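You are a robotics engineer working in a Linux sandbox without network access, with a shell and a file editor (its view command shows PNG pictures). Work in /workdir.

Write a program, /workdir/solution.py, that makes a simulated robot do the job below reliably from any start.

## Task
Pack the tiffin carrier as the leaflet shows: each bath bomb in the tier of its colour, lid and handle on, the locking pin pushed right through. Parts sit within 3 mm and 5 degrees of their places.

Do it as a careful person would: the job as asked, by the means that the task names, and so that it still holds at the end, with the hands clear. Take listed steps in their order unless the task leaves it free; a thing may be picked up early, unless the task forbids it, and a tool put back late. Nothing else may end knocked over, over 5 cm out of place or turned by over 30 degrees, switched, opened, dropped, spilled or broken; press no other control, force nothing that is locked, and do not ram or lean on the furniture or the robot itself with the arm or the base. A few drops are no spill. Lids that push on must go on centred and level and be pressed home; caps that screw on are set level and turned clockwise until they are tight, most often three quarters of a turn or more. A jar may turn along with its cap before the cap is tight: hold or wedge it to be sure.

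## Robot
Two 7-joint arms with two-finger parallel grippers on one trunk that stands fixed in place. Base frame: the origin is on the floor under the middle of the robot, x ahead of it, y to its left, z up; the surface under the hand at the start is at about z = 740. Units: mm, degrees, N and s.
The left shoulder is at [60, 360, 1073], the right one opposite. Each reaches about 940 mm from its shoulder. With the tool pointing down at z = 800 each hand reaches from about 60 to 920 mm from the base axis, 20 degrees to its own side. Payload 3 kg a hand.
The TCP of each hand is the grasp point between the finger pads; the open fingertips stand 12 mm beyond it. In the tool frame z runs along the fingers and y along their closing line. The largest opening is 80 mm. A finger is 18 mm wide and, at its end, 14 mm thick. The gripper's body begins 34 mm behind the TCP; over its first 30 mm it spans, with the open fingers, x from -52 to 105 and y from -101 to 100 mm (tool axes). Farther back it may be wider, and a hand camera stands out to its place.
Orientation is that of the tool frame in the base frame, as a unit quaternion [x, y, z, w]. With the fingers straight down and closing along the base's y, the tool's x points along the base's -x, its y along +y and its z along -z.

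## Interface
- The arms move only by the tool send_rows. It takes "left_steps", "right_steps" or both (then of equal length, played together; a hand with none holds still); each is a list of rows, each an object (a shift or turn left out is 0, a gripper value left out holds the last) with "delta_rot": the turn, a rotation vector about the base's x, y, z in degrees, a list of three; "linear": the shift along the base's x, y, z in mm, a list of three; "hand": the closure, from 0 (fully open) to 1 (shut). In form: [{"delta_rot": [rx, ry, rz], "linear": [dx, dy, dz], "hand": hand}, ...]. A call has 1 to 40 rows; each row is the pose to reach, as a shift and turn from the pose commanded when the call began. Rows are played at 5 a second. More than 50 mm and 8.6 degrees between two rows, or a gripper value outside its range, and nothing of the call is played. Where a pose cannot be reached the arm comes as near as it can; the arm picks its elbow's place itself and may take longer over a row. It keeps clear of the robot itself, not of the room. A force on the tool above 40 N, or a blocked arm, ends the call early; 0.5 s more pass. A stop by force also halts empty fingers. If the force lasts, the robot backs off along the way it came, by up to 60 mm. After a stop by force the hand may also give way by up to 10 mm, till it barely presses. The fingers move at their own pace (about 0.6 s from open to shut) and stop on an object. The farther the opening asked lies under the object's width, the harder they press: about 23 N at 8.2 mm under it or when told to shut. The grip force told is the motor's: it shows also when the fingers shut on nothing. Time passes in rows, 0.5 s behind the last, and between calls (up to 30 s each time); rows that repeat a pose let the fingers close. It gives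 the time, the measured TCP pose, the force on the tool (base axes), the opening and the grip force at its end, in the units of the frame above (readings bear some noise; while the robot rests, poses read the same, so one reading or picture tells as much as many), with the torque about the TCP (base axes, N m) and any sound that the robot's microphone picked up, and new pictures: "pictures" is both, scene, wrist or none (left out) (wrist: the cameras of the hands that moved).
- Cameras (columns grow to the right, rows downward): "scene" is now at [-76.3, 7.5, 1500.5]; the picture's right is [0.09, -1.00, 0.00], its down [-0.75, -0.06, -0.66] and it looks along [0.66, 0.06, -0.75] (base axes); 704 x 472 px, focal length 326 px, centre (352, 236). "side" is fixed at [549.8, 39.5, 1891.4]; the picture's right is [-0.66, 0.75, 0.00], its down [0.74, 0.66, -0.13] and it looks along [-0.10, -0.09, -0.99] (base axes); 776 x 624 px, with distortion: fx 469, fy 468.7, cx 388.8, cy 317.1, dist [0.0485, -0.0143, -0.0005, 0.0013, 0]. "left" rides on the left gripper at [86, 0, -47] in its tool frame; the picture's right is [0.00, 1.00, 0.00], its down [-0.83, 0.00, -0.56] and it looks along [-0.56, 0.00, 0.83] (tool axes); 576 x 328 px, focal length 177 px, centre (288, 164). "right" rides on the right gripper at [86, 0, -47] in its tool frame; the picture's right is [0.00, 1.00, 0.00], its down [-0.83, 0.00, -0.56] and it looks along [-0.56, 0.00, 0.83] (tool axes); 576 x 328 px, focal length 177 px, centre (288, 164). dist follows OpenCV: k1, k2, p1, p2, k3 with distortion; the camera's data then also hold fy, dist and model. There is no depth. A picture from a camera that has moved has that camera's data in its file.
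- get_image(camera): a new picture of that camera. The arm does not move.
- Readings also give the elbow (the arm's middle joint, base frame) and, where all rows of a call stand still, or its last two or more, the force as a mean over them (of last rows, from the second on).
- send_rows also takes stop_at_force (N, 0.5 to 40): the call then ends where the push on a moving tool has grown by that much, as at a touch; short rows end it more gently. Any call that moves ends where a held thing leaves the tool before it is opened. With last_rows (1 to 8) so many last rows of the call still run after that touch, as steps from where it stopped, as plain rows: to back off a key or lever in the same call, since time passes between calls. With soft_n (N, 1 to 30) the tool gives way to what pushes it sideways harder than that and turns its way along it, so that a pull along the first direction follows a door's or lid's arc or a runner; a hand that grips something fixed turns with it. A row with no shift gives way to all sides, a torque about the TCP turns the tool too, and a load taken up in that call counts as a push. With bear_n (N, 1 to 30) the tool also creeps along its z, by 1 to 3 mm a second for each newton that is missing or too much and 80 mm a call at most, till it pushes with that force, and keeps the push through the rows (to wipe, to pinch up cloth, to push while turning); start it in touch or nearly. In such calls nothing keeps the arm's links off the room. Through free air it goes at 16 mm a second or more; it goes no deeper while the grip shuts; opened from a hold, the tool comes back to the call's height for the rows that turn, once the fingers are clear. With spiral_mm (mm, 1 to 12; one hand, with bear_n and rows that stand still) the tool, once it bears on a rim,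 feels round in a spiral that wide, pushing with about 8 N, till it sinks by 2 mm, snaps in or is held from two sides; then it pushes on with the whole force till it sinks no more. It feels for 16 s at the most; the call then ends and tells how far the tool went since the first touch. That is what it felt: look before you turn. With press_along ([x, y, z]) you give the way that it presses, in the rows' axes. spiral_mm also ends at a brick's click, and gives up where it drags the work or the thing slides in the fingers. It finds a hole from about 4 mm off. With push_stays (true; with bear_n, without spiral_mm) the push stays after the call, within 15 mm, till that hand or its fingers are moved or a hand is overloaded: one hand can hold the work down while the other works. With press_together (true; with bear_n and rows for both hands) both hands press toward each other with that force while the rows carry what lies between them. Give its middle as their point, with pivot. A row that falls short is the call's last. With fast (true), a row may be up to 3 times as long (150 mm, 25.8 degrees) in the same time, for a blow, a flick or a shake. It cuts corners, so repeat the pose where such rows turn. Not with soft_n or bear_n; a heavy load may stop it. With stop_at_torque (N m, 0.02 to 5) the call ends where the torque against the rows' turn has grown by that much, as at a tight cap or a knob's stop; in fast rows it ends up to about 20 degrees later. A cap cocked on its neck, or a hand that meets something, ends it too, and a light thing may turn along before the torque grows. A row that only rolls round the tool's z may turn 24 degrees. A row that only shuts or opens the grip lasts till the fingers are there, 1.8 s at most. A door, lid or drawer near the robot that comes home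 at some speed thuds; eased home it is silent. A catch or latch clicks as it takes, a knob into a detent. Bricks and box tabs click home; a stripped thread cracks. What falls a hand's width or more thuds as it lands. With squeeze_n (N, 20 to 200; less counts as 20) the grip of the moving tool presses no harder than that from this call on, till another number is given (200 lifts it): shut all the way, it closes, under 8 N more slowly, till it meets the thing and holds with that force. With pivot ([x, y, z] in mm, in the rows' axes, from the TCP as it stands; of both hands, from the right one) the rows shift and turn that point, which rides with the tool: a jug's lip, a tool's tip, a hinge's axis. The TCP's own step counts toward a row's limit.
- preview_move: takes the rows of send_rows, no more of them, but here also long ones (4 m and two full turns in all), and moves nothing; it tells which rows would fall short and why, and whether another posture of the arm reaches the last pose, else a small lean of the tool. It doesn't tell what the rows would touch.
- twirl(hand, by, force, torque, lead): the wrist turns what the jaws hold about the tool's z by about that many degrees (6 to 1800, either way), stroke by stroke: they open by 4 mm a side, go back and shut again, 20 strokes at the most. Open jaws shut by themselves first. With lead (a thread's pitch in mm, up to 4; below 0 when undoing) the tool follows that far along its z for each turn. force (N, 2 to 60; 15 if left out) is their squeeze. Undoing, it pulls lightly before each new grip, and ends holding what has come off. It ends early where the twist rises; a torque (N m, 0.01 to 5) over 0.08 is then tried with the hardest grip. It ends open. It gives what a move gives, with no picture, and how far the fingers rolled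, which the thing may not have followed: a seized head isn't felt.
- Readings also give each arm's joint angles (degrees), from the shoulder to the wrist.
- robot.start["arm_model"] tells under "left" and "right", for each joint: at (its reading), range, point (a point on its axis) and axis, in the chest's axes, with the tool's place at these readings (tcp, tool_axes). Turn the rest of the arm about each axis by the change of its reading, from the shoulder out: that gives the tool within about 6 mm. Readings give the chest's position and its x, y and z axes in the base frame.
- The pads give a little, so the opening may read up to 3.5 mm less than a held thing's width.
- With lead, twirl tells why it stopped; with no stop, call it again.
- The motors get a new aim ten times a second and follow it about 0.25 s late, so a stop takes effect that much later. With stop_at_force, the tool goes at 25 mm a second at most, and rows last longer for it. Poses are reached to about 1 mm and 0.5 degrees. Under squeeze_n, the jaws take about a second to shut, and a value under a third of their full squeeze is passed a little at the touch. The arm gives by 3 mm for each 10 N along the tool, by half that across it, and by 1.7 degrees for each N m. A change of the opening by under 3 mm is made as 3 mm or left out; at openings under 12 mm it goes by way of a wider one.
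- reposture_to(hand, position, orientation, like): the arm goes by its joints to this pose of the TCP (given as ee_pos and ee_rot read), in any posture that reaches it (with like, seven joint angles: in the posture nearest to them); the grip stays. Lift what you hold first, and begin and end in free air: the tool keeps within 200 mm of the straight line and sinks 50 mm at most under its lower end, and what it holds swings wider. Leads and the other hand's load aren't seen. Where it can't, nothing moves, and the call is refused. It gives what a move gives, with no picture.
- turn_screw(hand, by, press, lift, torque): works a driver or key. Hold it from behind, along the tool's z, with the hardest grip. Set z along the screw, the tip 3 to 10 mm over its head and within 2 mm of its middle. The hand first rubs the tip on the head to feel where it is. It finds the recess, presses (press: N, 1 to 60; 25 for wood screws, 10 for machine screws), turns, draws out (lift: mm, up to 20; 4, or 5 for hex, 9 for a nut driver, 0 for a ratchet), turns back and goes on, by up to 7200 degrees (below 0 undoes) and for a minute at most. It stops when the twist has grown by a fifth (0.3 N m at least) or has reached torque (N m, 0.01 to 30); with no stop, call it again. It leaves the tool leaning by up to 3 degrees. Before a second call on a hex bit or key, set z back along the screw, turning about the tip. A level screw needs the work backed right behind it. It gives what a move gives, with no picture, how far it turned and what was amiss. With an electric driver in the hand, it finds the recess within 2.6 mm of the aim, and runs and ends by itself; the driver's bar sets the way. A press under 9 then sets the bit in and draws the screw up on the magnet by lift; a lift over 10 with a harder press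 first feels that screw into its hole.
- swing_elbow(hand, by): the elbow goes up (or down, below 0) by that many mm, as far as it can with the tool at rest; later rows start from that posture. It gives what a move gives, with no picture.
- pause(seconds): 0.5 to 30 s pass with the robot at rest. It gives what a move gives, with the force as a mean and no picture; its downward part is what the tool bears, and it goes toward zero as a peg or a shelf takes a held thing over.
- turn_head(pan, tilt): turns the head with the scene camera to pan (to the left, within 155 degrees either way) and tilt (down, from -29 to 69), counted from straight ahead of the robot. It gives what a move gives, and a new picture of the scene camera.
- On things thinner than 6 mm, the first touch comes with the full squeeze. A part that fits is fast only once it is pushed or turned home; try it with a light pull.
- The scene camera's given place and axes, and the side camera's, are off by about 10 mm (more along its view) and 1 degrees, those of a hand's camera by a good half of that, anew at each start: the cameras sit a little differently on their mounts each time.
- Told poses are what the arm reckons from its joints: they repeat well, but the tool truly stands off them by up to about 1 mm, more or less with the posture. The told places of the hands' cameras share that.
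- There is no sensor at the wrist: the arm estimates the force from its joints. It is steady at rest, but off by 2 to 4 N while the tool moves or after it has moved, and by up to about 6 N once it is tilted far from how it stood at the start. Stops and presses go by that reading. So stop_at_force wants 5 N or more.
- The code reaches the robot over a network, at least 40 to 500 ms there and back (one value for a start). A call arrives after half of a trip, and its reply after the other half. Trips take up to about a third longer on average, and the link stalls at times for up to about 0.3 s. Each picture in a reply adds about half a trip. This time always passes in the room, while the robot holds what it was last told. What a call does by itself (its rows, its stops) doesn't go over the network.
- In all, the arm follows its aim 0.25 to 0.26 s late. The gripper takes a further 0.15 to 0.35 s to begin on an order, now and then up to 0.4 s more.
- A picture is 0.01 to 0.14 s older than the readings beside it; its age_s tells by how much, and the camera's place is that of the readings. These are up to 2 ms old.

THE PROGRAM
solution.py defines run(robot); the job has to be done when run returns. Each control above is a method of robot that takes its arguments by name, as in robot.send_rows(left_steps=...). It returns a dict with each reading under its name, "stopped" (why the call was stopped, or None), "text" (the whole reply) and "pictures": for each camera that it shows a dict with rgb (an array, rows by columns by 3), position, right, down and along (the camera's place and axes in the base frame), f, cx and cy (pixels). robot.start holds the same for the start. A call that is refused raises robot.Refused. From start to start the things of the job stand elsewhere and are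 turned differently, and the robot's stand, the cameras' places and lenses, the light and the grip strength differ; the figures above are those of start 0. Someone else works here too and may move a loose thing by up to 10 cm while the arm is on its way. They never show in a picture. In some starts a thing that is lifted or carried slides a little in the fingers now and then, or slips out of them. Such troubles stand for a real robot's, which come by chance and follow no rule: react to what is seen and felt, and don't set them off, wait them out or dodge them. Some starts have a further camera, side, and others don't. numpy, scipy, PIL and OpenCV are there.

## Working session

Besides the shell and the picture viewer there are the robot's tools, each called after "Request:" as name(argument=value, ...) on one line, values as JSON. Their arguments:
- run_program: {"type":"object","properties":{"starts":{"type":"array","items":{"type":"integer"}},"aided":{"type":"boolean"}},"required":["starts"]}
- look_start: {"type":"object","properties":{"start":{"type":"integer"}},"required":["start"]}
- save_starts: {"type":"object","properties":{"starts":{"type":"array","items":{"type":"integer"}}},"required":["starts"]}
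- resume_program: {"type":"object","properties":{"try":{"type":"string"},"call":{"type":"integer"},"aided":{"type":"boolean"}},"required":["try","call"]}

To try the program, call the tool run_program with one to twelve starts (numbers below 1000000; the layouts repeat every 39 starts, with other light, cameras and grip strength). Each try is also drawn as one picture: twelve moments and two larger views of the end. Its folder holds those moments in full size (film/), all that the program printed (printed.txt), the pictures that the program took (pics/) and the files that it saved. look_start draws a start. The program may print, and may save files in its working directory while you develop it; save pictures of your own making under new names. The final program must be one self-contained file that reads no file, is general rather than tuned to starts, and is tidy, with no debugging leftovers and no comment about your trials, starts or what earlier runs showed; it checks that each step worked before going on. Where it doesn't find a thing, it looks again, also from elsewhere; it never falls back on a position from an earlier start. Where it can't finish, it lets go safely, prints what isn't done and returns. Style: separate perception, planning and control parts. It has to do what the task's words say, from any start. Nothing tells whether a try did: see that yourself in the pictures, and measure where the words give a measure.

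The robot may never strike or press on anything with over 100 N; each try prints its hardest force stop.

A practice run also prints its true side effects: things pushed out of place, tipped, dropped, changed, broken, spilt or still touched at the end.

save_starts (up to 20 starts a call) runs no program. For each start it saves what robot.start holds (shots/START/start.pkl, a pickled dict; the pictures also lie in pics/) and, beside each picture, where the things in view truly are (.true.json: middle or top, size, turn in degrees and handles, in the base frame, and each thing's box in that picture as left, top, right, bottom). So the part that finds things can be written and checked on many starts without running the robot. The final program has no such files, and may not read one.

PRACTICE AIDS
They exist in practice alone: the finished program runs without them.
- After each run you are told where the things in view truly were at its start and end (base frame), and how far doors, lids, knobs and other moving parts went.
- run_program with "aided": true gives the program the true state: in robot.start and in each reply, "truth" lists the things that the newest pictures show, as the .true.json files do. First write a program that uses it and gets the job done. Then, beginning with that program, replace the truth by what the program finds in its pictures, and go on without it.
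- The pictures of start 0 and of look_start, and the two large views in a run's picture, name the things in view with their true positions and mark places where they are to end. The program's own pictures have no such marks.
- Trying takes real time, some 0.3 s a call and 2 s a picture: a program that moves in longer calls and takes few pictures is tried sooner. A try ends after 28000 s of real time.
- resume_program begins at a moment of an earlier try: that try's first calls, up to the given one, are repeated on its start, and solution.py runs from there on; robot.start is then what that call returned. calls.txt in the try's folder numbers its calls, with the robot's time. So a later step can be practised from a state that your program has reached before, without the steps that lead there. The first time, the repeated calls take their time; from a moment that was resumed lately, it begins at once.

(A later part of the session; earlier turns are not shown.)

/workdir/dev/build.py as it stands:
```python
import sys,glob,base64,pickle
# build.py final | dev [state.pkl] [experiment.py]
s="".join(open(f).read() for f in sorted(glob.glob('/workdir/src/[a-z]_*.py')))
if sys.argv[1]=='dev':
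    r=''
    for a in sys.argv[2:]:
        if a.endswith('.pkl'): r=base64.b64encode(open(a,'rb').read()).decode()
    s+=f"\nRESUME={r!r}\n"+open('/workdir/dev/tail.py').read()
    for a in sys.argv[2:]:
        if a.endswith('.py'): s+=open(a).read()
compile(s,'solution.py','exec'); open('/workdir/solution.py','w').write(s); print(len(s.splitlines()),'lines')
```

```bash
cd /workdir; cat src/g_job.py
```

```text
# ======================================================================================
# The job
# ======================================================================================

GUARD = 8.0  # the force at which a move near other things ends
MOVED = 12.0  # a thing that is this far from where it was expected calls for a new plan
TIGHT = 4.0  # the same for a part in or on another
CAUGHT = 4.5  # a guided part that stays this far behind the hand has caught on something
CLOSE = 230.0  # from farther off a picture doesn't tell whether a part sits right
DELIVERIES = 4  # after so many with one grasp, a part is laid down and taken anew
ATTEMPTS = 28  # for each step
STRETCH = 14  # after so many rows of a route the grip and the posture are checked
SAG = 12.0  # an elbow that has sunk this far is swung up again
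TWISTED = 70.0  # an arm that has drifted this far from its planned posture is parked and set anew


class Packer:
    """Works through the steps, and decides each move from what was last seen and felt."""

    def __init__(self, robot):
        self.rig, self.scene = Rig(robot), Scene()
        self.planner, self.steps = Planner(self.rig, self.scene), leaflet_steps(self.scene)
        self.grasp = None  # by which the part in hand was taken
        self.failed_grasps = []
        self.deliveries = 0  # begun with that grasp
        self.attempts = Counter()
        self.astray = {}  # things that aren't where they were, each with the point around which to seek it
        self.fallen = set()  # things that have left a hand or a seat
        self.ways = {}  # for each part, the way on which it was last bound for the frame

    # ---- Moving about

    def go(self, hand, tool):
        """Takes the hand to a pose. Gives False if there is no free way."""
        rig, legs = self.rig, self.planner.route(hand, tool)
        if not legs:
            return False
        for stretch in (poses[first:first + STRETCH] for poses in legs for first in range(0, len(poses), STRETCH)):
            arrived, stopped = rig.follow(hand, stretch), rig.reading["stopped"]
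            self.check_hold()
            if (sag := self.planner.twist(hand)[1]) > SAG:
                rig.raise_elbow(hand, sag)
            if not arrived:
                self.planner.kinematics[hand].doubtful.append(tool)
                raise Trouble(f"the {hand} arm didn't get there: {stopped or 'it fell short'}")
        rig.trim(hand, tool)
        return True

    def parked(self, hand):
        return self.rig.miss(hand, parking(hand))[0] < 10

    def park(self, hand):
        """Takes the hand up and aside, where its arm has room to untwist."""
        if (self.parked(hand) or self.go(hand, parking(hand))) and self.planner.twist(hand)[0] > TWISTED / 2:
            self.rig.reposture(hand, self.planner.posture(hand, parking(hand)))

    def visit(self, hand, tool):
        """Like go, with the other arm out of the way, and if need be by way of the hand's parking place."""
        self.park(other(hand))
        if self.planner.twist(hand)[0] < TWISTED * (1.5 if self.scene.held() else 1) and self.go(hand, tool):
            return True
        self.park(hand)
        return self.go(hand, tool)

    def placed(self, thing):
        return thing.placed(self.rig.tools)

    def step_of(self, part):
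        return next(step for step in self.steps if step.part is part)

    # ---- Looking

    def pictures(self, lookouts):
        """Yields a picture from each lookout that can be reached."""
        for hand, tool in lookouts:
            if self.visit(hand, tool):
                yield self.rig.view(hand)

    def survey(self):
        """Looks over the table with both hands, finds all things and learns how the cameras sit."""
        scene = self.scene
        for hand in HANDS:
            self.park(hand)
        views = list(self.pictures(self.planner.lookouts()))
        plain = [part for part in (*scene.tiers, *scene.bombs, scene.lid) if scene.find(views, part, least=0.15)]
        scene.fit(views, plain, (6, 4, 2.5, 2), calibrate=True)
        for part in scene.parts:
            if not scene.find(views, part):
                self.astray[part] = self.placed(part)[:3, 3] if part.known else None
        scene.find(views, scene.rest)
        scene.find_leaflet(views)
        for hand in reversed(HANDS):
            views += self.pictures(self.planner.close_ups(hand))
        scene.fit(views, [part for part in scene.parts if part not in self.astray], (4, 2.5, 1.5), calibrate=True)

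    def seek(self, part):
        """Looks for a part from one place after another, till the pictures agree on it."""
        around, views = self.astray[part], []
        for view in self.pictures(self.planner.lookouts(part, around)):
            views.append(view)
            if self.scene.find_again(views, part, around if len(views) < 5 else None, self.ways.get(part)):
                del self.astray[part]
                if part.parent is self.scene.frame:
                    self.inspect_filling(part, view.hand)
                return
        self.attempts[self.due().part] += ATTEMPTS // 4
        raise Trouble(f"the {part} is nowhere to be seen")

    def lose(self, thing, why="isn't where it was"):
        """Notes that a thing has to be sought on the table."""
        last = self.placed(thing)
        self.astray[thing] = np.r_[last[:2, 3], TABLE]
        if thing.parent is not None:
            self.fallen.add(thing)
            thing.parent, thing.pose = None, pose(self.astray[thing]) @ spin(Z, bearing(last[:, 0])) @ thing.stances[0]
        raise Trouble(f"the {thing} {why}")

    def check_hold(self):
        load = self.scene.held()
        if load and not self.rig.holds(load.parent, self.grasp.width):
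            self.lose(load, "has left the fingers")

    def measure(self, views, thing):
        """Measures a thing. If it isn't where it was, it is sought close by; farther off, one picture isn't trusted."""
        scene, lowest = self.scene, thing.lineage[-2]
        if thing in self.fallen and thing in (*scene.bombs, *scene.tiers) and thing.parent is None:
            scene.try_other_face(views, thing)
        share, length = scene.track(views, thing)
        least = SEEN / 2 if thing.overturned else SEEN  # its rim lies in its own shade
        if share >= least or (length < LEAST_OUTLINE and thing.parent is not None):
            return
        last = lowest.pose
        found = scene.find(views[-1:], lowest, last[:3, 3], least=max(SEEN, share + 0.1))
        lowest.pose = min((lowest.pose @ twin for twin in lowest.twins), key=partial(offset, lowest, last))
        if norm((lowest.pose - last)[:3, 3]) > MOVED or (not found and share < FAINT):
            self.lose(lowest)

    def measure_load(self, views):
        """Measures the part in hand, which may have slid or turned. Gives False if it can't be made out."""
        part = self.scene.held()
        share, length = self.scene.track(views, part)
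        return share >= SEEN or length < LEAST_OUTLINE or self.scene.find_in_hand(views, part) or share >= FAINT

    def check_neighbours(self, view):
        """Finds or notes the parts on the table that the picture doesn't show where they were."""
        for part in self.scene.parts:
            if part.known and part.parent is None and part not in self.astray:
                share, length = self.scene.support([view], part, 3)
                if length > 40 and share < SEEN / 2:
                    self.astray[part] = self.placed(part)[:3, 3]

    def check_bomb(self, view, thing):
        """If the thing is a filled tier on the table, makes sure that the bath bomb is still inside."""
        for bomb in [bomb for bomb in self.scene.bombs if bomb.parent is thing and thing.parent is None]:
            if thing.overturned:  # it is taken to lie beneath, till a picture tells otherwise
                bomb.parent, bomb.pose = None, shift(*thing.pose[:2, 3], TABLE)
                self.fallen.add(bomb)
            elif not self.scene.find_in_tier(view, bomb, thing):
                self.lose(bomb, "isn't in its tier")

    # ---- Taking

    def approach(self, step, part, hand, grasp):
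        """Brings the open fingers around a part, and corrects their way by sight."""
        rig, expected, views = self.rig, self.placed(part), []
        standoff = backed_off(expected @ grasp.tool)
        rig.grip(hand, grasp.opening)
        if not self.visit(hand, standoff):
            self.failed_grasps.append(grasp)
            raise Trouble(f"there is no free way to the {part}")
        for distance in (30, LAST_STRETCH if grasp.spread else 0):
            views.append(rig.view(hand))
            self.measure(views, part.parent or part)
            if len(views) == 1:
                self.check_neighbours(views[0])
                self.check_bomb(views[0], part.parent or part)
            if offset(part, self.placed(part), expected) > (TIGHT if part.parent else MOVED):
                raise Trouble(f"the {part} has moved")
            if not all(map(self.settled, itertools.takewhile(lambda earlier: earlier is not step, self.steps))):
                raise Trouble("an earlier step has come undone")
            if not rig.slide(hand, backed_off(self.placed(part) @ grasp.tool, distance), GUARD):
                self.failed_grasps.append(grasp)
                rig.slide(hand, standoff)
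                raise Trouble(f"the hand met something on its way to the {part}")
        if grasp.spread:
            rig.grip(hand, grasp.spread)
            rig.slide(hand, rig.aims[hand] @ shift(z=LAST_STRETCH), GUARD)

    def pick(self, step):
        rig, choice = self.rig, self.planner.taking(step, self.failed_grasps)
        if choice is None:
            self.lose(step.part.lineage[-2], "can't be taken as it seems to lie")
        part, hand, grasp = choice
        self.approach(step, part, hand, grasp)
        rig.grip(hand, 0)
        if not rig.holds(hand, grasp.width):
            self.failed_grasps.append(grasp)
            rig.grip(hand, grasp.opening)
            rig.slide(hand, backed_off(rig.aims[hand]))
            raise Trouble(f"the fingers missed the {part}")
        on_target = part.parent is self.scene.frame
        shortfall = (inv(rig.tools[hand]) @ self.placed(part) @ grasp.tool)[2, 3]
        self.grasp, self.deliveries, part.parent = grasp, 0, hand
        part.pose = part.gripped = shift(z=shortfall) @ inv(grasp.tool)
        if on_target:
            self.withdraw(self.step_of(part))
        else:
            rig.slide(hand, shift(z=LIFT) @ rig.aims[hand])
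        self.check_hold()
        self.measure_load([rig.view(hand)])

    # ---- Placing

    def watch(self, step, way):
        """Posts the free hand where its camera makes out the held part, if there is such a place."""
        mate = other(step.part.parent)
        for post in itertools.islice(self.planner.watch_posts(step, way), 3):
            if self.go(mate, post):
                view = self.rig.view(mate)
                self.check_hold()
                share, length = self.scene.support([view], step.part, 5)
                if share > SEEN and length > LEAST_OUTLINE:
                    return

    def compare(self, step, stroke=None):
        """Measures the held part and its target in the hand's picture, and in the other hand's if that is watching.

        After a guided stroke the target can't be far: the part may at most have dragged it along."""
        self.check_hold()
        part, hand = step.part, step.part.parent
        views = [self.rig.view(camera) for camera in (other(hand), hand) if not self.parked(camera)]
        if step.target and stroke is None:
            self.measure(views, step.target)
        elif step.target:
            self.scene.track(views, step.target, stroke * (1, 1, 0))
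        if step.target in self.scene.tiers:  # a bath bomb has no outline against its own tier
            return
        if not self.measure_load(views) and step.target:
            raise Trouble(f"the {part} can't be made out in the hand")
        if step.target and len(views) > 1:
            self.scene.fit(views, [step.target, part], (2.5, 1.5))
            if self.scene.support(views[:1], part)[0] >= SEEN:
                part.gripped = part.pose

    def align(self, step, stop):
        """Brings the part, which is still free, to a stop of its way."""
        part, hand, rig = step.part, step.part.parent, self.rig
        for leeway in (1, 1, 1.2, 1.5, 2, 2):
            self.compare(step)
            goal = self.planner.goal(step, stop)
            miss = offset(part, self.placed(part), goal)
            if miss < step.tolerance * leeway:
                return
            rig.aims[hand] = rig.tools[hand]
            if miss > MOVED or not rig.slide(hand, goal @ inv(part.pose), GUARD):
                break
        raise Trouble(f"the {part} isn't over its place")

    def insert(self, step, way):
        """Takes the held part along its way to its seat."""
        part, hand, rig, goal = step.part, step.part.parent, self.rig, partial(self.planner.goal, step)
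        self.align(step, way[0])
        for stop in way[1:step.free]:
            rig.slide(hand, goal(stop) @ inv(part.pose), GUARD)
            self.align(step, stop)
        start, tool = goal(way[step.free - 1])[:3, 3], rig.aims[hand]
        strokes = [goal(stop)[:3, 3] - start for stop in way[step.free:]]
        forward = unit(strokes[-1])
        strokes[-1] += step.press * forward
        for stop, stroke, before in zip(way[step.free:], strokes, [0] + strokes):
            rig.slide(hand, pose(stroke) @ tool, GUARD)
            self.compare(step, stroke - before)
            if step.target and (goal(stop) - self.placed(part))[:3, 3] @ forward > CAUGHT:
                raise Trouble(f"the {part} is caught")

    def withdraw(self, step):
        """Draws the held part straight back out of its target."""
        hand = step.part.parent
        self.rig.slide(hand, pose(self.planner.way_out(step)) @ self.rig.aims[hand], 2 * GUARD)

    def let_go(self, step, seat):
        part, hand, rig = step.part, step.part.parent, self.rig
        rig.release(hand, self.grasp.release)
        tool = rig.aims[hand]
        if step.target in self.scene.tiers:  # there is so little room that the bomb or the tier may come along
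            rig.slide(hand, backed_off(tool, 12))
            if rig.grip(hand, 40) > 44:
                rig.grip(hand, 0)
                part.pose = part.gripped = inv(self.grasp.tool) @ shift(z=-step.drop)
                raise Trouble(f"the {part} stayed in the fingers")
        part.parent, part.pose = step.target, seat
        rig.slide(hand, backed_off(tool))

    def close_looks(self, hand, thing):
        """Yields pictures of a thing from close by: from where the hand is if that will do, then from other sides."""
        placed = self.placed(thing)
        if norm((self.rig.tools[hand] @ CAMERA - placed)[:3, 3]) < CLOSE:
            yield self.rig.view(hand)
        yield from self.pictures(self.planner.side_views(hand, placed))

    def inspect_stack(self, step, way, hand):
        """Looks whether a part that was let go sits on its seat in the frame, and else where it is."""
        part, scene, views, share = step.part, self.scene, [], 0
        for view in self.close_looks(hand, part):
            views.append(view)
            part.pose = way[-1]
            (self.measure if len(views) > 1 else scene.track)(views, scene.frame)
            share = scene.find_on_way(views, part, way, FAINT)
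            if share and seated(step):
                part.pose = way[-1]
                return
        if share < SEEN:
            self.lose(part)

    def inspect_filling(self, part, hand):
        """For a filled tier or its bath bomb: looks whether that lies in the tier's middle, and else where it is."""
        scene, views, seen = self.scene, [], False
        for bomb in [bomb for bomb in scene.bombs if part in bomb.lineage and bomb.parent in scene.tiers]:
            for view in self.close_looks(hand, bomb):
                views.append(view)
                (self.measure if len(views) > 1 else scene.track)(views, bomb.lineage[-2])
                seen = scene.find_in_tier(view, bomb, bomb.parent) or seen
                if seen and seated(self.step_of(bomb)):
                    return
            if not seen:
                self.lose(bomb, "isn't in its tier")

    def deliver(self, step):
        """Takes the held part to its seat, or else to a lay-by on the table; with no step, to any lay-by."""
        part, choice = self.scene.held(), self.planner.putting(step, self.grasp)
        aim, way = choice or self.planner.putting(None, self.grasp) or (None, None)
        hand = part.parent
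        if aim and aim.target is self.scene.frame:
            self.ways[part] = way
        if not (way and self.visit(hand, self.planner.goal(aim, way[0]) @ inv(part.pose))):
            raise Trouble(f"there is no way to put the {part} down")
        if aim.marks and (part is self.scene.pin or self.deliveries > 1):
            self.watch(aim, way)
        try:
            self.insert(aim, way)
        except Trouble:
            if self.scene.held():
                self.withdraw(aim)
            else:
                self.rig.slide(hand, backed_off(self.rig.aims[hand]))
            raise
        self.let_go(aim, shift(z=-aim.drop) @ (aim.ways[0] if part is self.scene.pin and not aim.target else way)[-1])
        if aim.target is None:
            self.measure([self.rig.view(hand)], part)
        elif aim.target is self.scene.frame:
            self.inspect_stack(aim, way, hand)
        self.inspect_filling(part, hand)

    # ---- The whole

    def settled(self, step):
        """Whether to leave a step be. A bath bomb that won't come to its tier's middle is left inside as it is."""
        part, target = step[:2]
        return seated(step) or (part in self.scene.bombs and part.parent is target and self.attempts[part] > ATTEMPTS / 2)

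    def due(self):
        return next((step for step in self.steps if not self.settled(step)), None)

    def advance(self, step):
        load = self.scene.held()
        sought = [thing for thing in self.astray if not load or thing is step.target]
        if sought:
            self.seek(sought[0])
        elif load:
            self.deliveries += 1
            self.deliver(step if load in (step.part, step.target) and self.deliveries <= DELIVERIES else None)
        else:
            self.pick(step)

    def work(self):
        self.survey()
        while (step := self.due()) and self.attempts[step.part] < ATTEMPTS:
            try:
                self.advance(step)
            except Trouble as trouble:
                print(f"Trying anew: {trouble}.")
            self.attempts[step.part] += 1

    def finish(self):
        """Sets down what is still held, and takes both hands clear."""
        for _ in range(3):
            with suppress(Trouble):
                if self.scene.held():
                    self.deliver(None)
                for hand in HANDS:
                    self.park(hand)


def run(robot):
    packer = Packer(robot)
    try:
        packer.work()
    except Exception as error:  # whatever the cause, nothing is to be left hanging in a hand
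        print(f"Giving up: {error}.")
    packer.finish()
    for step in itertools.filterfalse(seated, packer.steps):
        print(f"Not done: the {step.part} isn't in its place.")
```

```bash
cd /workdir; python dev/build.py dev; cat dev/tail.py | head -120; cat dev/lg.sh
```

```text
2074 lines


# ---------------- development instrumentation ----------------
import time as _time, traceback as _tb, pickle as _pk, base64 as _b64, functools as _ft
np.set_printoptions(suppress=True, linewidth=200, precision=1)
_LOG = open("log.txt", "w"); _N = {"calls": 0, "pics": 0}; _P = []; _VIEWS = []
def _log(*a): _print(f"[{_N['calls']}]", *a, file=_LOG, flush=True)
class _Count:
    def __init__(s, r): s._r = r; s.start = r.start; s.Refused = r.Refused
    def __getattr__(s, n):
        f = getattr(s._r, n)
        def g(**k):
            _N["calls"] += 1; out = f(**k)
            if n == "get_image": _N["pics"] += 1
            if out.get("stopped"): _log("  STOPPED", n, out["stopped"][:90])
            if out.get("truth"): _N["truth"] = out["truth"]
            m = [l for l in out.get("text", "").splitlines() if "sound" in l.lower() or "heard" in l.lower()]
            if m: _log("  SOUND", m)
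            return out
        return g
def _wrap(cls, name, before=None, after=None):
    f = getattr(cls, name)
    @_ft.wraps(f)
    def g(self, *a, **k):
        if before: before(self, *a, **k)
        t = _time.process_time(); r = f(self, *a, **k)
        if after: after(self, r, _time.process_time() - t, *a, **k)
        return r
    setattr(cls, name, g)
def _rel(t):
    p = _P[0]
    if t.parent in HANDS: return f"{t}@{t.parent} slip {difference(t.pose @ p.grasp.tool, np.eye(4))}"
    return f"{t}@{t.parent} {t.pose[:3,3]} yaw {bearing(t.pose[:,0]):.1f} tilt {angle_between(t.pose[:3,2],Z):.1f}"
def _state(p):
    return dict(things={t.name: (str(t.parent), t.pose) for t in p.scene.things}, eyes={h: (e.correction, e.table_hues) for h, e in p.rig.eyes.items()},
                fallen=[t.name for t in p.fallen], grasp=p.grasp and tuple(p.grasp), model=p.rig.arm_model, calls=_N["calls"], chest=(p.rig.reading["chest position"], p.rig.reading["chest axes"]))
def _save(p): _pk.dump(_state(p), open(f"state{_N['calls']}.pkl", "wb"))
def _restore(p, st):
    by = {t.name: t for t in p.scene.things}; by.update({"None": None, "left": "left", "right": "right"})
    for n, (par, po) in st["things"].items(): by[n].parent, by[n].pose, by[n].gripped = by[par], po, po
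    for h, (c, hu) in st["eyes"].items(): p.rig.eyes[h].correction, p.rig.eyes[h].table_hues = c, hu
    p.fallen = {by[n] for n in st.get("fallen", ["pink tier"])}
    p.grasp = st["grasp"] and Grasp(*st["grasp"]); _N["calls"] = st["calls"]
def _truths():
    t = _N.get("truth") or []
    if isinstance(t, dict): t = t.get("things", list(t.values()))
    return {x["name"].replace("tiffin ", ""): x for x in t}
def _err(t):
    x = _truths().get(t.name)
    if not x or not t.known: return ""
    P = _P[0].placed(t); c = carry(P, (t.corners.min(0) + t.corners.max(0)) / 2)
    return f" ERR {c - x['centre']}" + ("" if t.twins is ROUND else f" {wrap(bearing(P[:, 0]) - x['yaw'], 180):.1f}") + (f" T{x['tilt']}" if x["tilt"] else "")
_LAST = {}
def _view_after(s, v, t, hand):
    v.index = _N["pics"]; _VIEWS.append(dict(index=v.index, hand=hand, tools=dict(v.tools), openings=v.openings, calls=_N["calls"], before=_state(_P[0]), truth=_truths()))
    by = {x.name: x for x in _P[0].scene.things}
    for n, x in _truths().items():
        th = by.get(n); now = np.array([*x["centre"], x["yaw"], x["tilt"]])
        if th is None or th.holder is not None or th.parent is not None: _LAST.pop(n, None); continue
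        if n in _LAST and (norm(now[:3] - _LAST[n][:3]) > 4 or abs(wrap(now[3] - _LAST[n][3])) > 4):
            _log("  TRUEMOVE", n, _LAST[n], "->", now, "tool", v.tools[hand][:3, 3]); _N.setdefault("moves", []).append(f"{_N['calls']}:{n}:{norm(now[:3] - _LAST[n][:3]):.0f}")
        _LAST[n] = now
def _measure_after(s, r, t, views, x):
    _log("    pic", [v.index for v in views], f"{_rel(x)} sup %.2f/%d" % s.scene.support(views, x) + _err(x))
    for v in views: _VIEWS[v.index - 1]["after"] = _state(s)
def _slide_after(s, r, t, hand, target, guard=None):
    if guard: _log("    slide", r, "miss", difference(target, s.tools[hand]), "F", np.array(s.reading[hand + "_contact_force"]))
def _note(s, r, t, views, x, *a, **k): _VIEWS[(views[-1] if isinstance(views, list) else views).index - 1]["after"] = _state(_P[0])
_wrap(Rig, "view", after=_view_after)
_wrap(Rig, "slide", after=_slide_after)
_wrap(Rig, "grip", after=lambda s, r, t, h, o: _log("    grip", h, round(o, 1), "->", r, s.reading[h + "_grasp_force"]))
_wrap(Rig, "reposture", after=lambda s, r, t, h, j: _log("    reposture", h, s.joints(h)))
_wrap(Packer, "measure", after=_measure_after)
_wrap(Packer, "go", after=lambda s, r, t, h, tool: _log("  go" if r else "  NOROUTE", h, tool[:3, 3].round(), f"{t:.1f}s", s.rig.miss(h, tool), s.rig.joints(h).round().astype(int), "dq", np.abs(s.rig.joints(h) - s.planner.posture(h, tool)).max().round()))
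_wrap(Packer, "advance", before=lambda s, st: (_save(s), _pk.dump(_VIEWS, open("views.pkl", "wb")), _log("ADVANCE", st.part, st.part.parent, list(s.astray))), after=lambda s, r, t, st: _log(f"  cpu {t:.0f}s", *([seated(st), _err(st.part)] if st.part.parent is st.target else [])))
_wrap(Packer, "align", before=lambda s, st, stop, *a: _log("  align", stop[:3, 3]), after=lambda s, r, t, st, stop, *a: _log("    left", difference(s.planner.goal(st, stop), s.placed(st.part))))
_wrap(Packer, "compare", after=lambda s, r, t, st, drag=None: st.target and (np.ndim(drag) or st.part is s.scene.pin) and _log("    at", (inv(s.placed(st.target)) @ s.placed(st.part))[:3, 3], _err(st.target), *([_rel(st.part), _err(st.part)] if st.part is s.scene.pin else [])))
_wrap(Packer, "lose", before=lambda s, t, *a: _log("  LOSE", t, _truths().get(t.name)))
_wrap(Scene, "find_in_hand", after=lambda s, r, t, v, p: _log("    FIND_IN_HAND", p, r))
_wrap(Scene, "find", after=lambda s, r, t, v, x, *a, **k: _N.get("surveyed") and _log("    FIND", [w.index for w in v], x, r, _err(x)))
_wrap(Scene, "find_fallen", after=lambda s, r, t, v, x, *a, **k: _log("    FALLEN", [w.index for w in v], _rel(x), round(r, 2), _err(x), f"{t:.0f}s"))
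_wrap(Scene, "find_in_tier", after=lambda s, r, t, v, x, tier: (_note(s, r, t, v, x), _log("    in_tier", v.index, tier, r, x.pose[:2, 3], _err(x))))
_wrap(Scene, "track", after=lambda s, r, t, v, x, *a: isinstance(x.parent, Thing) and (_note(s, r, t, v, x), _log("    track", [w.index for w in v], _rel(x), "sup %.2f/%d" % s.support(v, x), _err(x))))
_wrap(Packer, "survey", after=lambda s, r, t: (_N.update(surveyed=1), _log(f"survey {t:.0f}s", *[difference(e.correction, np.eye(4)) for e in s.rig.eyes.values()], *["\n   " + _rel(x) for x in s.scene.known()])))
_init = Trouble.__init__
def _ti(s, *a): _init(s, *a); _log("  TROUBLE", *a); _N.setdefault("troubles", []).append(f"{_N['calls']}:{a[0].replace('the ','').replace('bath ','')[:44]}")
Trouble.__init__ = _ti
import builtins; _print = builtins.print
def print(*a): _log("  PRINT", *a) if not str(a[0]).startswith("Trying") else None
def run(robot):
    st = _pk.loads(_b64.b64decode(RESUME)) if RESUME else None
    r = _Count(robot)
    if st: r.start = dict(robot.start, arm_model=st["model"])
    if st and "left_ee_pos" not in r.start: r.start.update(robot.pause(seconds=0.5))
    p = Packer(r); _P.append(p)
    if st: _restore(p, st); p.survey = lambda: None; _N["surveyed"] = 1
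    try:
        try: (experiment if "experiment" in globals() else Packer.work)(p)
        except Trouble: pass
        p.finish()
    except Exception: _log(_tb.format_exc()); _print("EXC", _tb.format_exc().splitlines()[-1][:150])
    _pk.dump(_VIEWS, open("views.pkl", "wb")); _save(p)
    _print("calls", _N["calls"], "pics", _N["pics"], "undone", [s.part for s in p.steps if not seated(s)][:3], "troubles", _N.get("troubles", [])[:8], "moves", _N.get("moves", [])[:5])
_wrap(Planner, "route", after=lambda s, r, t, h, e: r and _log("    route", h, s.rig.tools[h][:3, 3].round(), *[l[-1][:3, 3].round() for l in r], [len(l) for l in r], f"{t:.0f}s"))
_wrap(Rig, "raise_elbow", after=lambda s, r, t, h, by: _log("    elbow", h, round(by), np.array(_P[0].planner.twist(h)), s.joints(h).round().astype(int)))
_wrap(Packer, "measure_load", after=lambda s, r, t, views: _measure_after(s, r, t, views, s.scene.held()))
#!/bin/bash
# lg.sh run from to : compact log
awk -v a=$2 -v b=$3 '{n=$1; gsub(/[][]/,"",n); if (n+0>=a && n+0<=b) print}' runs/$1/log.txt | sed -E 's/  +/ /g; s/bath //g; s/\[ /[/g; s/ \]/]/g; s/ [0-9.]+s / /; s/@None//g; s/ tilt 0.0//g; s/-0\. /0 /g; s/0\. /0 /g' | grep -v "${4:-slide True}" | cut -c1-${5:-190}
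```

Request:
run_program(starts=[126,127,129,131,138,140,143,144,146,148], aided=true)

```text
start 126: the program ran to its end; ended at 721 s after 406 calls; force stops 0; side effects: none; picture: runs/047_start126/film.png
truly, at the start (base frame, mm): tiffin frame middle [573.0, 100.0, 834.0], turned -110.0 degrees; green tier middle [604.0, 484.0, 759.0], turned 145.0 degrees; green bath bomb middle [405.0, 141.0, 751.0], turned -173.0 degrees; yellow tier middle [468.0, 261.0, 759.0], turned -15.0 degrees; yellow bath bomb middle [514.0, -115.0, 751.0], turned 107.0 degrees; pink tier middle [621.0, 330.0, 759.0], turned -108.0 degrees; pink bath bomb middle [416.0, -102.0, 751.0], turned -1.0 degrees; blue tier middle [389.0, 542.0, 759.0], turned 130.0 degrees; blue bath bomb middle [396.0, 69.0, 751.0], turned -4.0 degrees; tiffin lid middle [650.0, -216.0, 755.0], turned -95.0 degrees; tiffin handle middle [634.0, -84.0, 786.0], turned -101.0 degrees; locking pin middle [586.0, -73.0, 763.0], turned -87.0 degrees; handle rest middle [608.0, -68.0, 752.0], turned -87.0 degrees; leaflet middle [830.0, 62.0, 873.0], turned -91.0 degrees
truly, at the end (base frame, mm): tiffin frame middle [573.0, 100.0, 834.0], turned -110.0 degrees; green tier middle [573.0, 101.0, 765.0], turned 70.0 degrees; green bath bomb middle [572.0, 100.0, 764.0], turned 105.0 degrees; yellow tier middle [574.0, 100.0, 799.0], turned -110.0 degrees; yellow bath bomb middle [573.0, 99.0, 798.0], turned 39.0 degrees; pink tier middle [574.0, 100.0, 833.0], turned -110.0 degrees; pink bath bomb middle [573.0, 100.0, 832.0], turned 19.0 degrees; blue tier middle [574.0, 100.0, 867.0], turned 70.0 degrees; blue bath bomb middle [573.0, 101.0, 866.0], turned -47.0 degrees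; tiffin lid middle [573.0, 100.0, 895.0], turned -103.0 degrees; tiffin handle middle [574.0, 100.0, 942.0], turned -110.0 degrees; locking pin middle [573.0, 97.0, 916.0], turned -110.0 degrees
calls 406 pics 131 undone [] troubles ['254:blue bomb stayed in fingers', "375:locking pin isn't over its place"] moves []

start 127: the program ran to its end; ended at 1078 s after 542 calls; force stops 0; side effects: none; picture: runs/047_start127/film.png
truly, at the start (base frame, mm): tiffin frame middle [498.0, 38.0, 834.0], turned -169.0 degrees; green tier middle [565.0, 339.0, 759.0], turned 91.0 degrees; green bath bomb middle [376.0, -60.0, 751.0], turned 81.0 degrees; yellow tier middle [349.0, 81.0, 759.0], turned -8.0 degrees; yellow bath bomb middle [374.0, -214.0, 751.0], turned 42.0 degrees; pink tier middle [499.0, 176.0, 759.0], turned -117.0 degrees; pink bath bomb middle [286.0, -103.0, 751.0], turned -154.0 degrees; blue tier middle [421.0, 346.0, 759.0], turned 118.0 degrees; blue bath bomb middle [457.0, -108.0, 751.0], turned -173.0 degrees; tiffin lid middle [521.0, -330.0, 755.0], turned -64.0 degrees; tiffin handle middle [613.0, -151.0, 786.0], turned -105.0 degrees; locking pin middle [571.0, -144.0, 763.0], turned -105.0 degrees; leaflet middle [800.0, 73.0, 873.0], turned -92.0 degrees; handle rest middle [594.0, -146.0, 752.0], turned -105.0 degrees
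truly, at the end (base frame, mm): tiffin frame middle [497.0, 38.0, 834.0], turned -169.0 degrees; green tier middle [497.0, 39.0, 765.0], turned 11.0 degrees; green bath bomb middle [498.0, 38.0, 764.0], turned -134.0 degrees; yellow tier middle [497.0, 38.0, 799.0], turned 11.0 degrees; yellow bath bomb middle [498.0, 38.0, 798.0], turned 61.0 degrees; pink tier middle [498.0, 38.0, 833.0], turned -169.0 degrees; pink bath bomb middle [497.0, 38.0, 832.0], turned -179.0 degrees; blue tier middle [498.0, 39.0, 867.0], turned -168.0 degrees; blue bath bomb middle [498.0, 38.0, 866.0], turned -67.0 degrees; tiffin lid middle [498.0, 38.0, 895.0], turned -27.0 degrees; tiffin handle middle [498.0, 38.0, 942.0], turned -169.0 degrees; locking pin middle [495.0, 38.0, 916.0], turned -168.0 degrees
calls 542 pics 164 undone [] troubles ["80:green tier isn't where it was", '183:pink bomb has left fingers', '208:pink bomb has left fingers', '298:blue bomb stayed in fingers', '486:locking pin has left fingers'] moves ['61:green tier:83', '216:pink bath bomb:3', '304:blue tier:5']

start 129: the program ran to its end; ended at 500 s after 198 calls; force stops 0; side effects: none; picture: runs/047_start129/film.png
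truly, at the start (base frame, mm): tiffin frame middle [550.0, -10.0, 834.0], turned 7.0 degrees; green tier middle [614.0, 318.0, 759.0], turned -98.0 degrees; green bath bomb middle [295.0, -160.0, 751.0], turned 30.0 degrees; yellow tier middle [344.0, 55.0, 759.0], turned -46.0 degrees; yellow bath bomb middle [383.0, -244.0, 751.0], turned -101.0 degrees; pink tier middle [526.0, 160.0, 759.0], turned -78.0 degrees; pink bath bomb middle [304.0, -306.0, 751.0], turned 68.0 degrees; blue tier middle [426.0, 308.0, 759.0], turned 126.0 degrees; blue bath bomb middle [408.0, -110.0, 751.0], turned 52.0 degrees; tiffin lid middle [528.0, -385.0, 755.0], turned -81.0 degrees; tiffin handle middle [605.0, -256.0, 778.0], turned 63.0 degrees; locking pin middle [537.0, -189.0, 763.0], turned -77.0 degrees; handle rest middle [559.0, -181.0, 752.0], turned -77.0 degrees
truly, at the end (base frame, mm): tiffin frame middle [550.0, -10.0, 834.0], turned 7.0 degrees; green tier middle [550.0, -10.0, 765.0], turned -173.0 degrees; green bath bomb middle [550.0, -9.0, 764.0], turned -51.0 degrees; yellow tier middle [550.0, -10.0, 799.0], turned 6.0 degrees; yellow bath bomb middle [551.0, -10.0, 798.0], turned -37.0 degrees; pink tier middle [526.0, 160.0, 759.0], turned -78.0 degrees; pink bath bomb middle [304.0, -306.0, 751.0], turned 68.0 degrees; blue tier middle [426.0, 308.0, 759.0], turned 126.0 degrees; blue bath bomb middle [408.0, -110.0, 751.0], turned 52.0 degrees; tiffin lid middle [528.0, -385.0, 755.0], turned -81.0 degrees; tiffin handle middle [605.0, -256.0, 778.0], turned 63.0 degrees; locking pin middle [537.0, -189.0, 763.0], turned -77.0 degrees
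calls 198 pics 52 undone [pink bath bomb, pink tier, blue bath bomb] troubles ['171:there is no free way to pink bomb', '172:there is no free way to pink bomb', '173:there is no free way to pink bomb', '174:there is no free way to pink bomb', '175:there is no free way to pink bomb', '176:there is no free way to pink bomb', '177:there is no free way to pink bomb', '178:there is no free way to pink bomb'] moves []

start 131: the program ran to its end; ended at 918 s after 457 calls; force stops 1, the hardest at 40 N; side effects: none; picture: runs/047_start131/film.png
truly, at the start (base frame, mm): tiffin frame middle [470.0, -24.0, 834.0], turned -67.0 degrees; green tier middle [631.0, 287.0, 759.0], turned -88.0 degrees; green bath bomb middle [350.0, -167.0, 751.0], turned -74.0 degrees; yellow tier middle [453.0, 131.0, 759.0], turned -80.0 degrees; yellow bath bomb middle [431.0, -367.0, 751.0], turned -136.0 degrees; pink tier middle [651.0, -7.0, 759.0], turned 6.0 degrees; pink bath bomb middle [447.0, -253.0, 751.0], turned -21.0 degrees; blue tier middle [370.0, 275.0, 759.0], turned -22.0 degrees; blue bath bomb middle [501.0, -134.0, 751.0], turned -86.0 degrees; tiffin lid middle [584.0, -370.0, 755.0], turned -115.0 degrees; tiffin handle middle [687.0, -126.0, 778.0], turned -89.0 degrees; locking pin middle [559.0, -214.0, 763.0], turned -88.0 degrees; leaflet middle [863.0, 70.0, 873.0], turned -94.0 degrees; handle rest middle [582.0, -210.0, 752.0], turned -88.0 degrees
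truly, at the end (base frame, mm): tiffin frame middle [470.0, -23.0, 834.0], turned -66.0 degrees; green tier middle [470.0, -23.0, 765.0], turned -65.0 degrees; green bath bomb middle [471.0, -24.0, 764.0], turned -34.0 degrees; yellow tier middle [470.0, -23.0, 799.0], turned -66.0 degrees; yellow bath bomb middle [471.0, -22.0, 798.0], turned -47.0 degrees; pink tier middle [470.0, -23.0, 833.0], turned -65.0 degrees; pink bath bomb middle [471.0, -21.0, 832.0], turned 20.0 degrees; blue tier middle [470.0, -24.0, 867.0], turned -66.0 degrees; blue bath bomb middle [470.0, -24.0, 866.0], turned -130.0 degrees; tiffin lid middle [470.0, -25.0, 895.0], turned -93.0 degrees; tiffin handle middle [470.0, -23.0, 942.0], turned -65.0 degrees; locking pin middle [472.0, -26.0, 916.0], turned -66.0 degrees
calls 457 pics 143 undone [] troubles ['395:locking pin has left fingers'] moves []

start 138: the program ran to its end; ended at 754 s after 429 calls; force stops 0; side effects: none; picture: runs/047_start138/film.png
truly, at the start (base frame, mm): tiffin frame middle [513.0, 99.0, 834.0], turned -96.0 degrees; green tier middle [675.0, 286.0, 759.0], turned 101.0 degrees; green bath bomb middle [447.0, -29.0, 751.0], turned -145.0 degrees; yellow tier middle [393.0, 170.0, 759.0], turned -90.0 degrees; yellow bath bomb middle [470.0, -194.0, 751.0], turned -80.0 degrees; pink tier middle [655.0, 97.0, 759.0], turned -163.0 degrees; pink bath bomb middle [392.0, -136.0, 751.0], turned 132.0 degrees; blue tier middle [523.0, 316.0, 759.0], turned -47.0 degrees; blue bath bomb middle [552.0, -78.0, 751.0], turned 164.0 degrees; tiffin lid middle [554.0, -336.0, 755.0], turned -10.0 degrees; tiffin handle middle [668.0, -219.0, 782.0], turned -73.0 degrees; locking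 pin middle [644.0, -124.0, 763.0], turned -120.0 degrees; handle rest middle [666.0, -132.0, 752.0], turned -119.0 degrees; leaflet middle [883.0, 138.0, 873.0], turned -101.0 degrees
truly, at the end (base frame, mm): tiffin frame middle [512.0, 99.0, 834.0], turned -96.0 degrees; green tier middle [512.0, 99.0, 765.0], turned 84.0 degrees; green bath bomb middle [511.0, 99.0, 764.0], turned -160.0 degrees; yellow tier middle [512.0, 98.0, 799.0], turned -96.0 degrees; yellow bath bomb middle [513.0, 100.0, 798.0], turned -93.0 degrees; pink tier middle [513.0, 99.0, 833.0], turned -96.0 degrees; pink bath bomb middle [516.0, 98.0, 832.0], turned -138.0 degrees; blue tier middle [512.0, 99.0, 867.0], turned -96.0 degrees; blue bath bomb middle [512.0, 100.0, 866.0], turned 146.0 degrees; tiffin lid middle [511.0, 99.0, 895.0], turned 2.0 degrees; tiffin handle middle [511.0, 100.0, 942.0], turned -96.0 degrees; locking pin middle [512.0, 96.0, 916.0], turned -95.0 degrees
calls 429 pics 131 undone [] troubles [] moves []

start 140: the program ran to its end; ended at 885 s after 440 calls; force stops 0; side effects: none; picture: runs/047_start140/film.png
truly, at the start (base frame, mm): tiffin frame middle [405.0, -39.0, 834.0], turned 83.0 degrees; green tier middle [609.0, 294.0, 759.0], turned -70.0 degrees; green bath bomb middle [302.0, -121.0, 751.0], turned -170.0 degrees; yellow tier middle [444.0, 105.0, 759.0], turned 84.0 degrees; yellow bath bomb middle [301.0, -340.0, 751.0], turned 144.0 degrees; pink tier middle [582.0, 38.0, 759.0], turned 124.0 degrees; pink bath bomb middle [290.0, -257.0, 751.0], turned -97.0 degrees; blue tier middle [461.0, 276.0, 759.0], turned 173.0 degrees; blue bath bomb middle [457.0, -221.0, 751.0], turned -42.0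 degrees; tiffin lid middle [487.0, -454.0, 755.0], turned -54.0 degrees; tiffin handle middle [639.0, -148.0, 786.0], turned -57.0 degrees; locking pin middle [605.0, -174.0, 763.0], turned -57.0 degrees; handle rest middle [622.0, -159.0, 752.0], turned -57.0 degrees
truly, at the end (base frame, mm): tiffin frame middle [405.0, -39.0, 834.0], turned 84.0 degrees; green tier middle [406.0, -38.0, 765.0], turned -96.0 degrees; green bath bomb middle [405.0, -38.0, 764.0], turned -167.0 degrees; yellow tier middle [405.0, -39.0, 799.0], turned 84.0 degrees; yellow bath bomb middle [405.0, -40.0, 798.0], turned -152.0 degrees; pink tier middle [405.0, -38.0, 833.0], turned 84.0 degrees; pink bath bomb middle [405.0, -39.0, 832.0], turned 146.0 degrees; blue tier middle [406.0, -39.0, 867.0], turned 84.0 degrees; blue bath bomb middle [406.0, -40.0, 866.0], turned -99.0 degrees; tiffin lid middle [406.0, -39.0, 895.0], turned 14.0 degrees; tiffin handle middle [406.0, -40.0, 942.0], turned -96.0 degrees; locking pin middle [405.0, -36.0, 916.0], turned 83.0 degrees
calls 440 pics 141 undone [] troubles ["309:right arm didn't get there: it fell short"] moves []

start 143: the program ran to its end; ended at 819 s after 473 calls; force stops 0; side effects: none; picture: runs/047_start143/film.png
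truly, at the start (base frame, mm): tiffin frame middle [530.0, 200.0, 834.0], turned 168.0 degrees; green tier middle [652.0, 448.0, 759.0], turned -43.0 degrees; green bath bomb middle [456.0, 90.0, 751.0], turned -144.0 degrees; yellow tier middle [500.0, 327.0, 759.0], turned -7.0 degrees; yellow bath bomb middle [562.0, -33.0, 751.0], turned 48.0 degrees; pink tier middle [708.0, 296.0, 759.0], turned -32.0 degrees; pink bath bomb middle [421.0, -97.0, 751.0], turned -31.0 degrees; blue tier middle [458.0, 487.0, 759.0], turned -83.0 degrees; blue bath bomb middle [575.0, 76.0, 751.0], turned 113.0 degrees; tiffin lid middle [557.0, -237.0, 755.0], turned -64.0 degrees; tiffin handle middle [699.0, 112.0, 786.0], turned -111.0 degrees; locking pin middle [658.0, 124.0, 763.0], turned -111.0 degrees; handle rest middle [681.0, 119.0, 752.0], turned -111.0 degrees
truly, at the end (base frame, mm): tiffin frame middle [531.0, 202.0, 834.0], turned 170.0 degrees; green tier middle [531.0, 202.0, 765.0], turned -10.0 degrees; green bath bomb middle [531.0, 202.0, 764.0], turned -103.0 degrees; yellow tier middle [531.0, 202.0, 799.0], turned -10.0 degrees; yellow bath bomb middle [531.0, 202.0, 798.0], turned 32.0 degrees; pink tier middle [531.0, 202.0, 833.0], turned -10.0 degrees; pink bath bomb middle [532.0, 202.0, 832.0], turned -8.0 degrees; blue tier middle [531.0, 202.0, 867.0], turned -10.0 degrees; blue bath bomb middle [532.0, 201.0, 866.0], turned 156.0 degrees; tiffin lid middle [530.0, 202.0, 895.0], turned -56.0 degrees; tiffin handle middle [530.0, 202.0, 942.0], turned -10.0 degrees; locking pin middle [534.0, 201.0, 916.0], turned -11.0 degrees
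calls 473 pics 152 undone [] troubles ['155:yellow tier has left fingers', '162:an earlier step has come undone', '242:pink tier has left fingers'] moves []

start 144: the program ran to its end; ended at 887 s after 450 calls; force stops 0; side effects: none; picture: runs/047_start144/film.png
truly, at the start (base frame, mm): tiffin frame middle [457.0, 74.0, 834.0], turned -8.0 degrees; green tier middle [589.0, 430.0, 759.0], turned 123.0 degrees; green bath bomb middle [289.0, 108.0, 751.0], turned -124.0 degrees; yellow tier middle [354.0, 249.0, 759.0], turned -61.0 degrees; yellow bath bomb middle [298.0, -200.0, 751.0], turned 132.0 degrees; pink tier middle [533.0, 246.0, 759.0], turned -64.0 degrees; pink bath bomb middle [270.0, -56.0, 751.0], turned 163.0 degrees; blue tier middle [350.0, 400.0, 759.0], turned 24.0 degrees; blue bath bomb middle [451.0, -64.0, 751.0], turned -77.0 degrees; tiffin lid middle [496.0, -244.0, 755.0], turned -94.0 degrees; tiffin handle middle [584.0, -77.0, 782.0], turned 95.0 degrees; locking pin middle [549.0, -48.0, 763.0], turned -93.0 degrees; handle rest middle [572.0, -45.0, 752.0], turned -93.0 degrees; leaflet middle [767.0, 5.0, 873.0], turned -82.0 degrees
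truly, at the end (base frame, mm): tiffin frame middle [457.0, 74.0, 834.0], turned -8.0 degrees; green tier middle [458.0, 74.0, 765.0], turned -8.0 degrees; green bath bomb middle [458.0, 74.0, 764.0], turned 101.0 degrees; yellow tier middle [458.0, 74.0, 799.0], turned -9.0 degrees; yellow bath bomb middle [457.0, 75.0, 798.0], turned 0.0 degrees; pink tier middle [458.0, 74.0, 833.0], turned -8.0 degrees; pink bath bomb middle [459.0, 74.0, 832.0], turned -113.0 degrees; blue tier middle [457.0, 74.0, 867.0], turned -9.0 degrees; blue bath bomb middle [458.0, 75.0, 866.0], turned 32.0 degrees; tiffin lid middle [456.0, 74.0, 895.0], turned -88.0 degrees; tiffin handle middle [457.0, 74.0, 942.0], turned 172.0 degrees; locking pin middle [460.0, 74.0, 916.0], turned -8.0 degrees
calls 450 pics 139 undone [] troubles ["263:blue bomb isn't where it was", "292:left arm didn't get there: it fell short"] moves ['263:blue bath bomb:90']

start 146: the program ran to its end; ended at 770 s after 375 calls; force stops 0; side effects: none; picture: runs/047_start146/film.png
truly, at the start (base frame, mm): tiffin frame middle [497.0, 125.0, 834.0], turned -102.0 degrees; green tier middle [624.0, 465.0, 759.0], turned -53.0 degrees; green bath bomb middle [376.0, 88.0, 751.0], turned 78.0 degrees; yellow tier middle [418.0, 340.0, 759.0], turned 55.0 degrees; yellow bath bomb middle [451.0, -199.0, 751.0], turned 9.0 degrees; pink tier middle [649.0, 285.0, 759.0], turned 49.0 degrees; pink bath bomb middle [464.0, -112.0, 751.0], turned -141.0 degrees; blue tier middle [419.0, 504.0, 759.0], turned 41.0 degrees; blue bath bomb middle [414.0, -11.0, 751.0], turned 148.0 degrees; tiffin lid middle [586.0, -210.0, 755.0], turned -118.0 degrees; tiffin handle middle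 [631.0, 122.0, 778.0], turned 147.0 degrees; locking pin middle [633.0, -62.0, 763.0], turned -92.0 degrees; handle rest middle [656.0, -59.0, 752.0], turned -92.0 degrees; leaflet middle [858.0, 36.0, 873.0], turned -87.0 degrees
truly, at the end (base frame, mm): tiffin frame middle [497.0, 125.0, 834.0], turned -102.0 degrees; green tier middle [497.0, 126.0, 765.0], turned -102.0 degrees; green bath bomb middle [498.0, 126.0, 764.0], turned 32.0 degrees; yellow tier middle [497.0, 126.0, 799.0], turned -101.0 degrees; yellow bath bomb middle [497.0, 126.0, 798.0], turned -151.0 degrees; pink tier middle [498.0, 126.0, 833.0], turned 78.0 degrees; pink bath bomb middle [498.0, 126.0, 832.0], turned -76.0 degrees; blue tier middle [498.0, 125.0, 867.0], turned 79.0 degrees; blue bath bomb middle [497.0, 126.0, 866.0], turned -130.0 degrees; tiffin lid middle [498.0, 125.0, 895.0], turned -124.0 degrees; tiffin handle middle [498.0, 126.0, 942.0], turned 79.0 degrees; locking pin middle [497.0, 122.0, 916.0], turned -101.0 degrees
calls 375 pics 124 undone [] troubles ['76:green bomb stayed in fingers'] moves []

start 148: the program ran to its end; ended at 946 s after 488 calls; force stops 0; side effects: none; picture: runs/047_start148/film.png
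truly, at the start (base frame, mm): tiffin frame middle [530.0, 120.0, 834.0], turned -90.0 degrees; green tier middle [679.0, 395.0, 759.0], turned -133.0 degrees; green bath bomb middle [391.0, 27.0, 751.0], turned 40.0 degrees; yellow tier middle [518.0, 258.0, 759.0], turned -63.0 degrees; yellow bath bomb middle [375.0, -159.0, 751.0], turned -39.0 degrees; pink tier middle [702.0, 192.0, 759.0], turned 40.0 degrees; pink bath bomb middle [550.0, -98.0, 751.0], turned -12.0 degrees; blue tier middle [433.0, 479.0, 759.0], turned 81.0 degrees; blue bath bomb middle [497.0, 5.0, 751.0], turned -113.0 degrees; tiffin lid middle [524.0, -208.0, 755.0], turned -157.0 degrees; tiffin handle middle [748.0, -125.0, 778.0], turned -172.0 degrees; locking pin middle [643.0, -5.0, 763.0], turned -99.0 degrees; handle rest middle [666.0, -5.0, 752.0], turned -99.0 degrees
truly, at the end (base frame, mm): tiffin frame middle [530.0, 120.0, 834.0], turned -89.0 degrees; green tier middle [530.0, 121.0, 765.0], turned -89.0 degrees; green bath bomb middle [530.0, 120.0, 764.0], turned 104.0 degrees; yellow tier middle [530.0, 120.0, 799.0], turned -89.0 degrees; yellow bath bomb middle [530.0, 120.0, 798.0], turned -31.0 degrees; pink tier middle [531.0, 120.0, 833.0], turned 91.0 degrees; pink bath bomb middle [531.0, 120.0, 832.0], turned -121.0 degrees; blue tier middle [531.0, 120.0, 867.0], turned 91.0 degrees; blue bath bomb middle [530.0, 120.0, 866.0], turned -100.0 degrees; tiffin lid middle [531.0, 121.0, 895.0], turned -132.0 degrees; tiffin handle middle [531.0, 121.0, 942.0], turned -89.0 degrees; locking pin middle [531.0, 117.0, 916.0], turned -89.0 degrees
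calls 488 pics 160 undone [] troubles ["343:blue tier can't be made out in hand"] moves []
```

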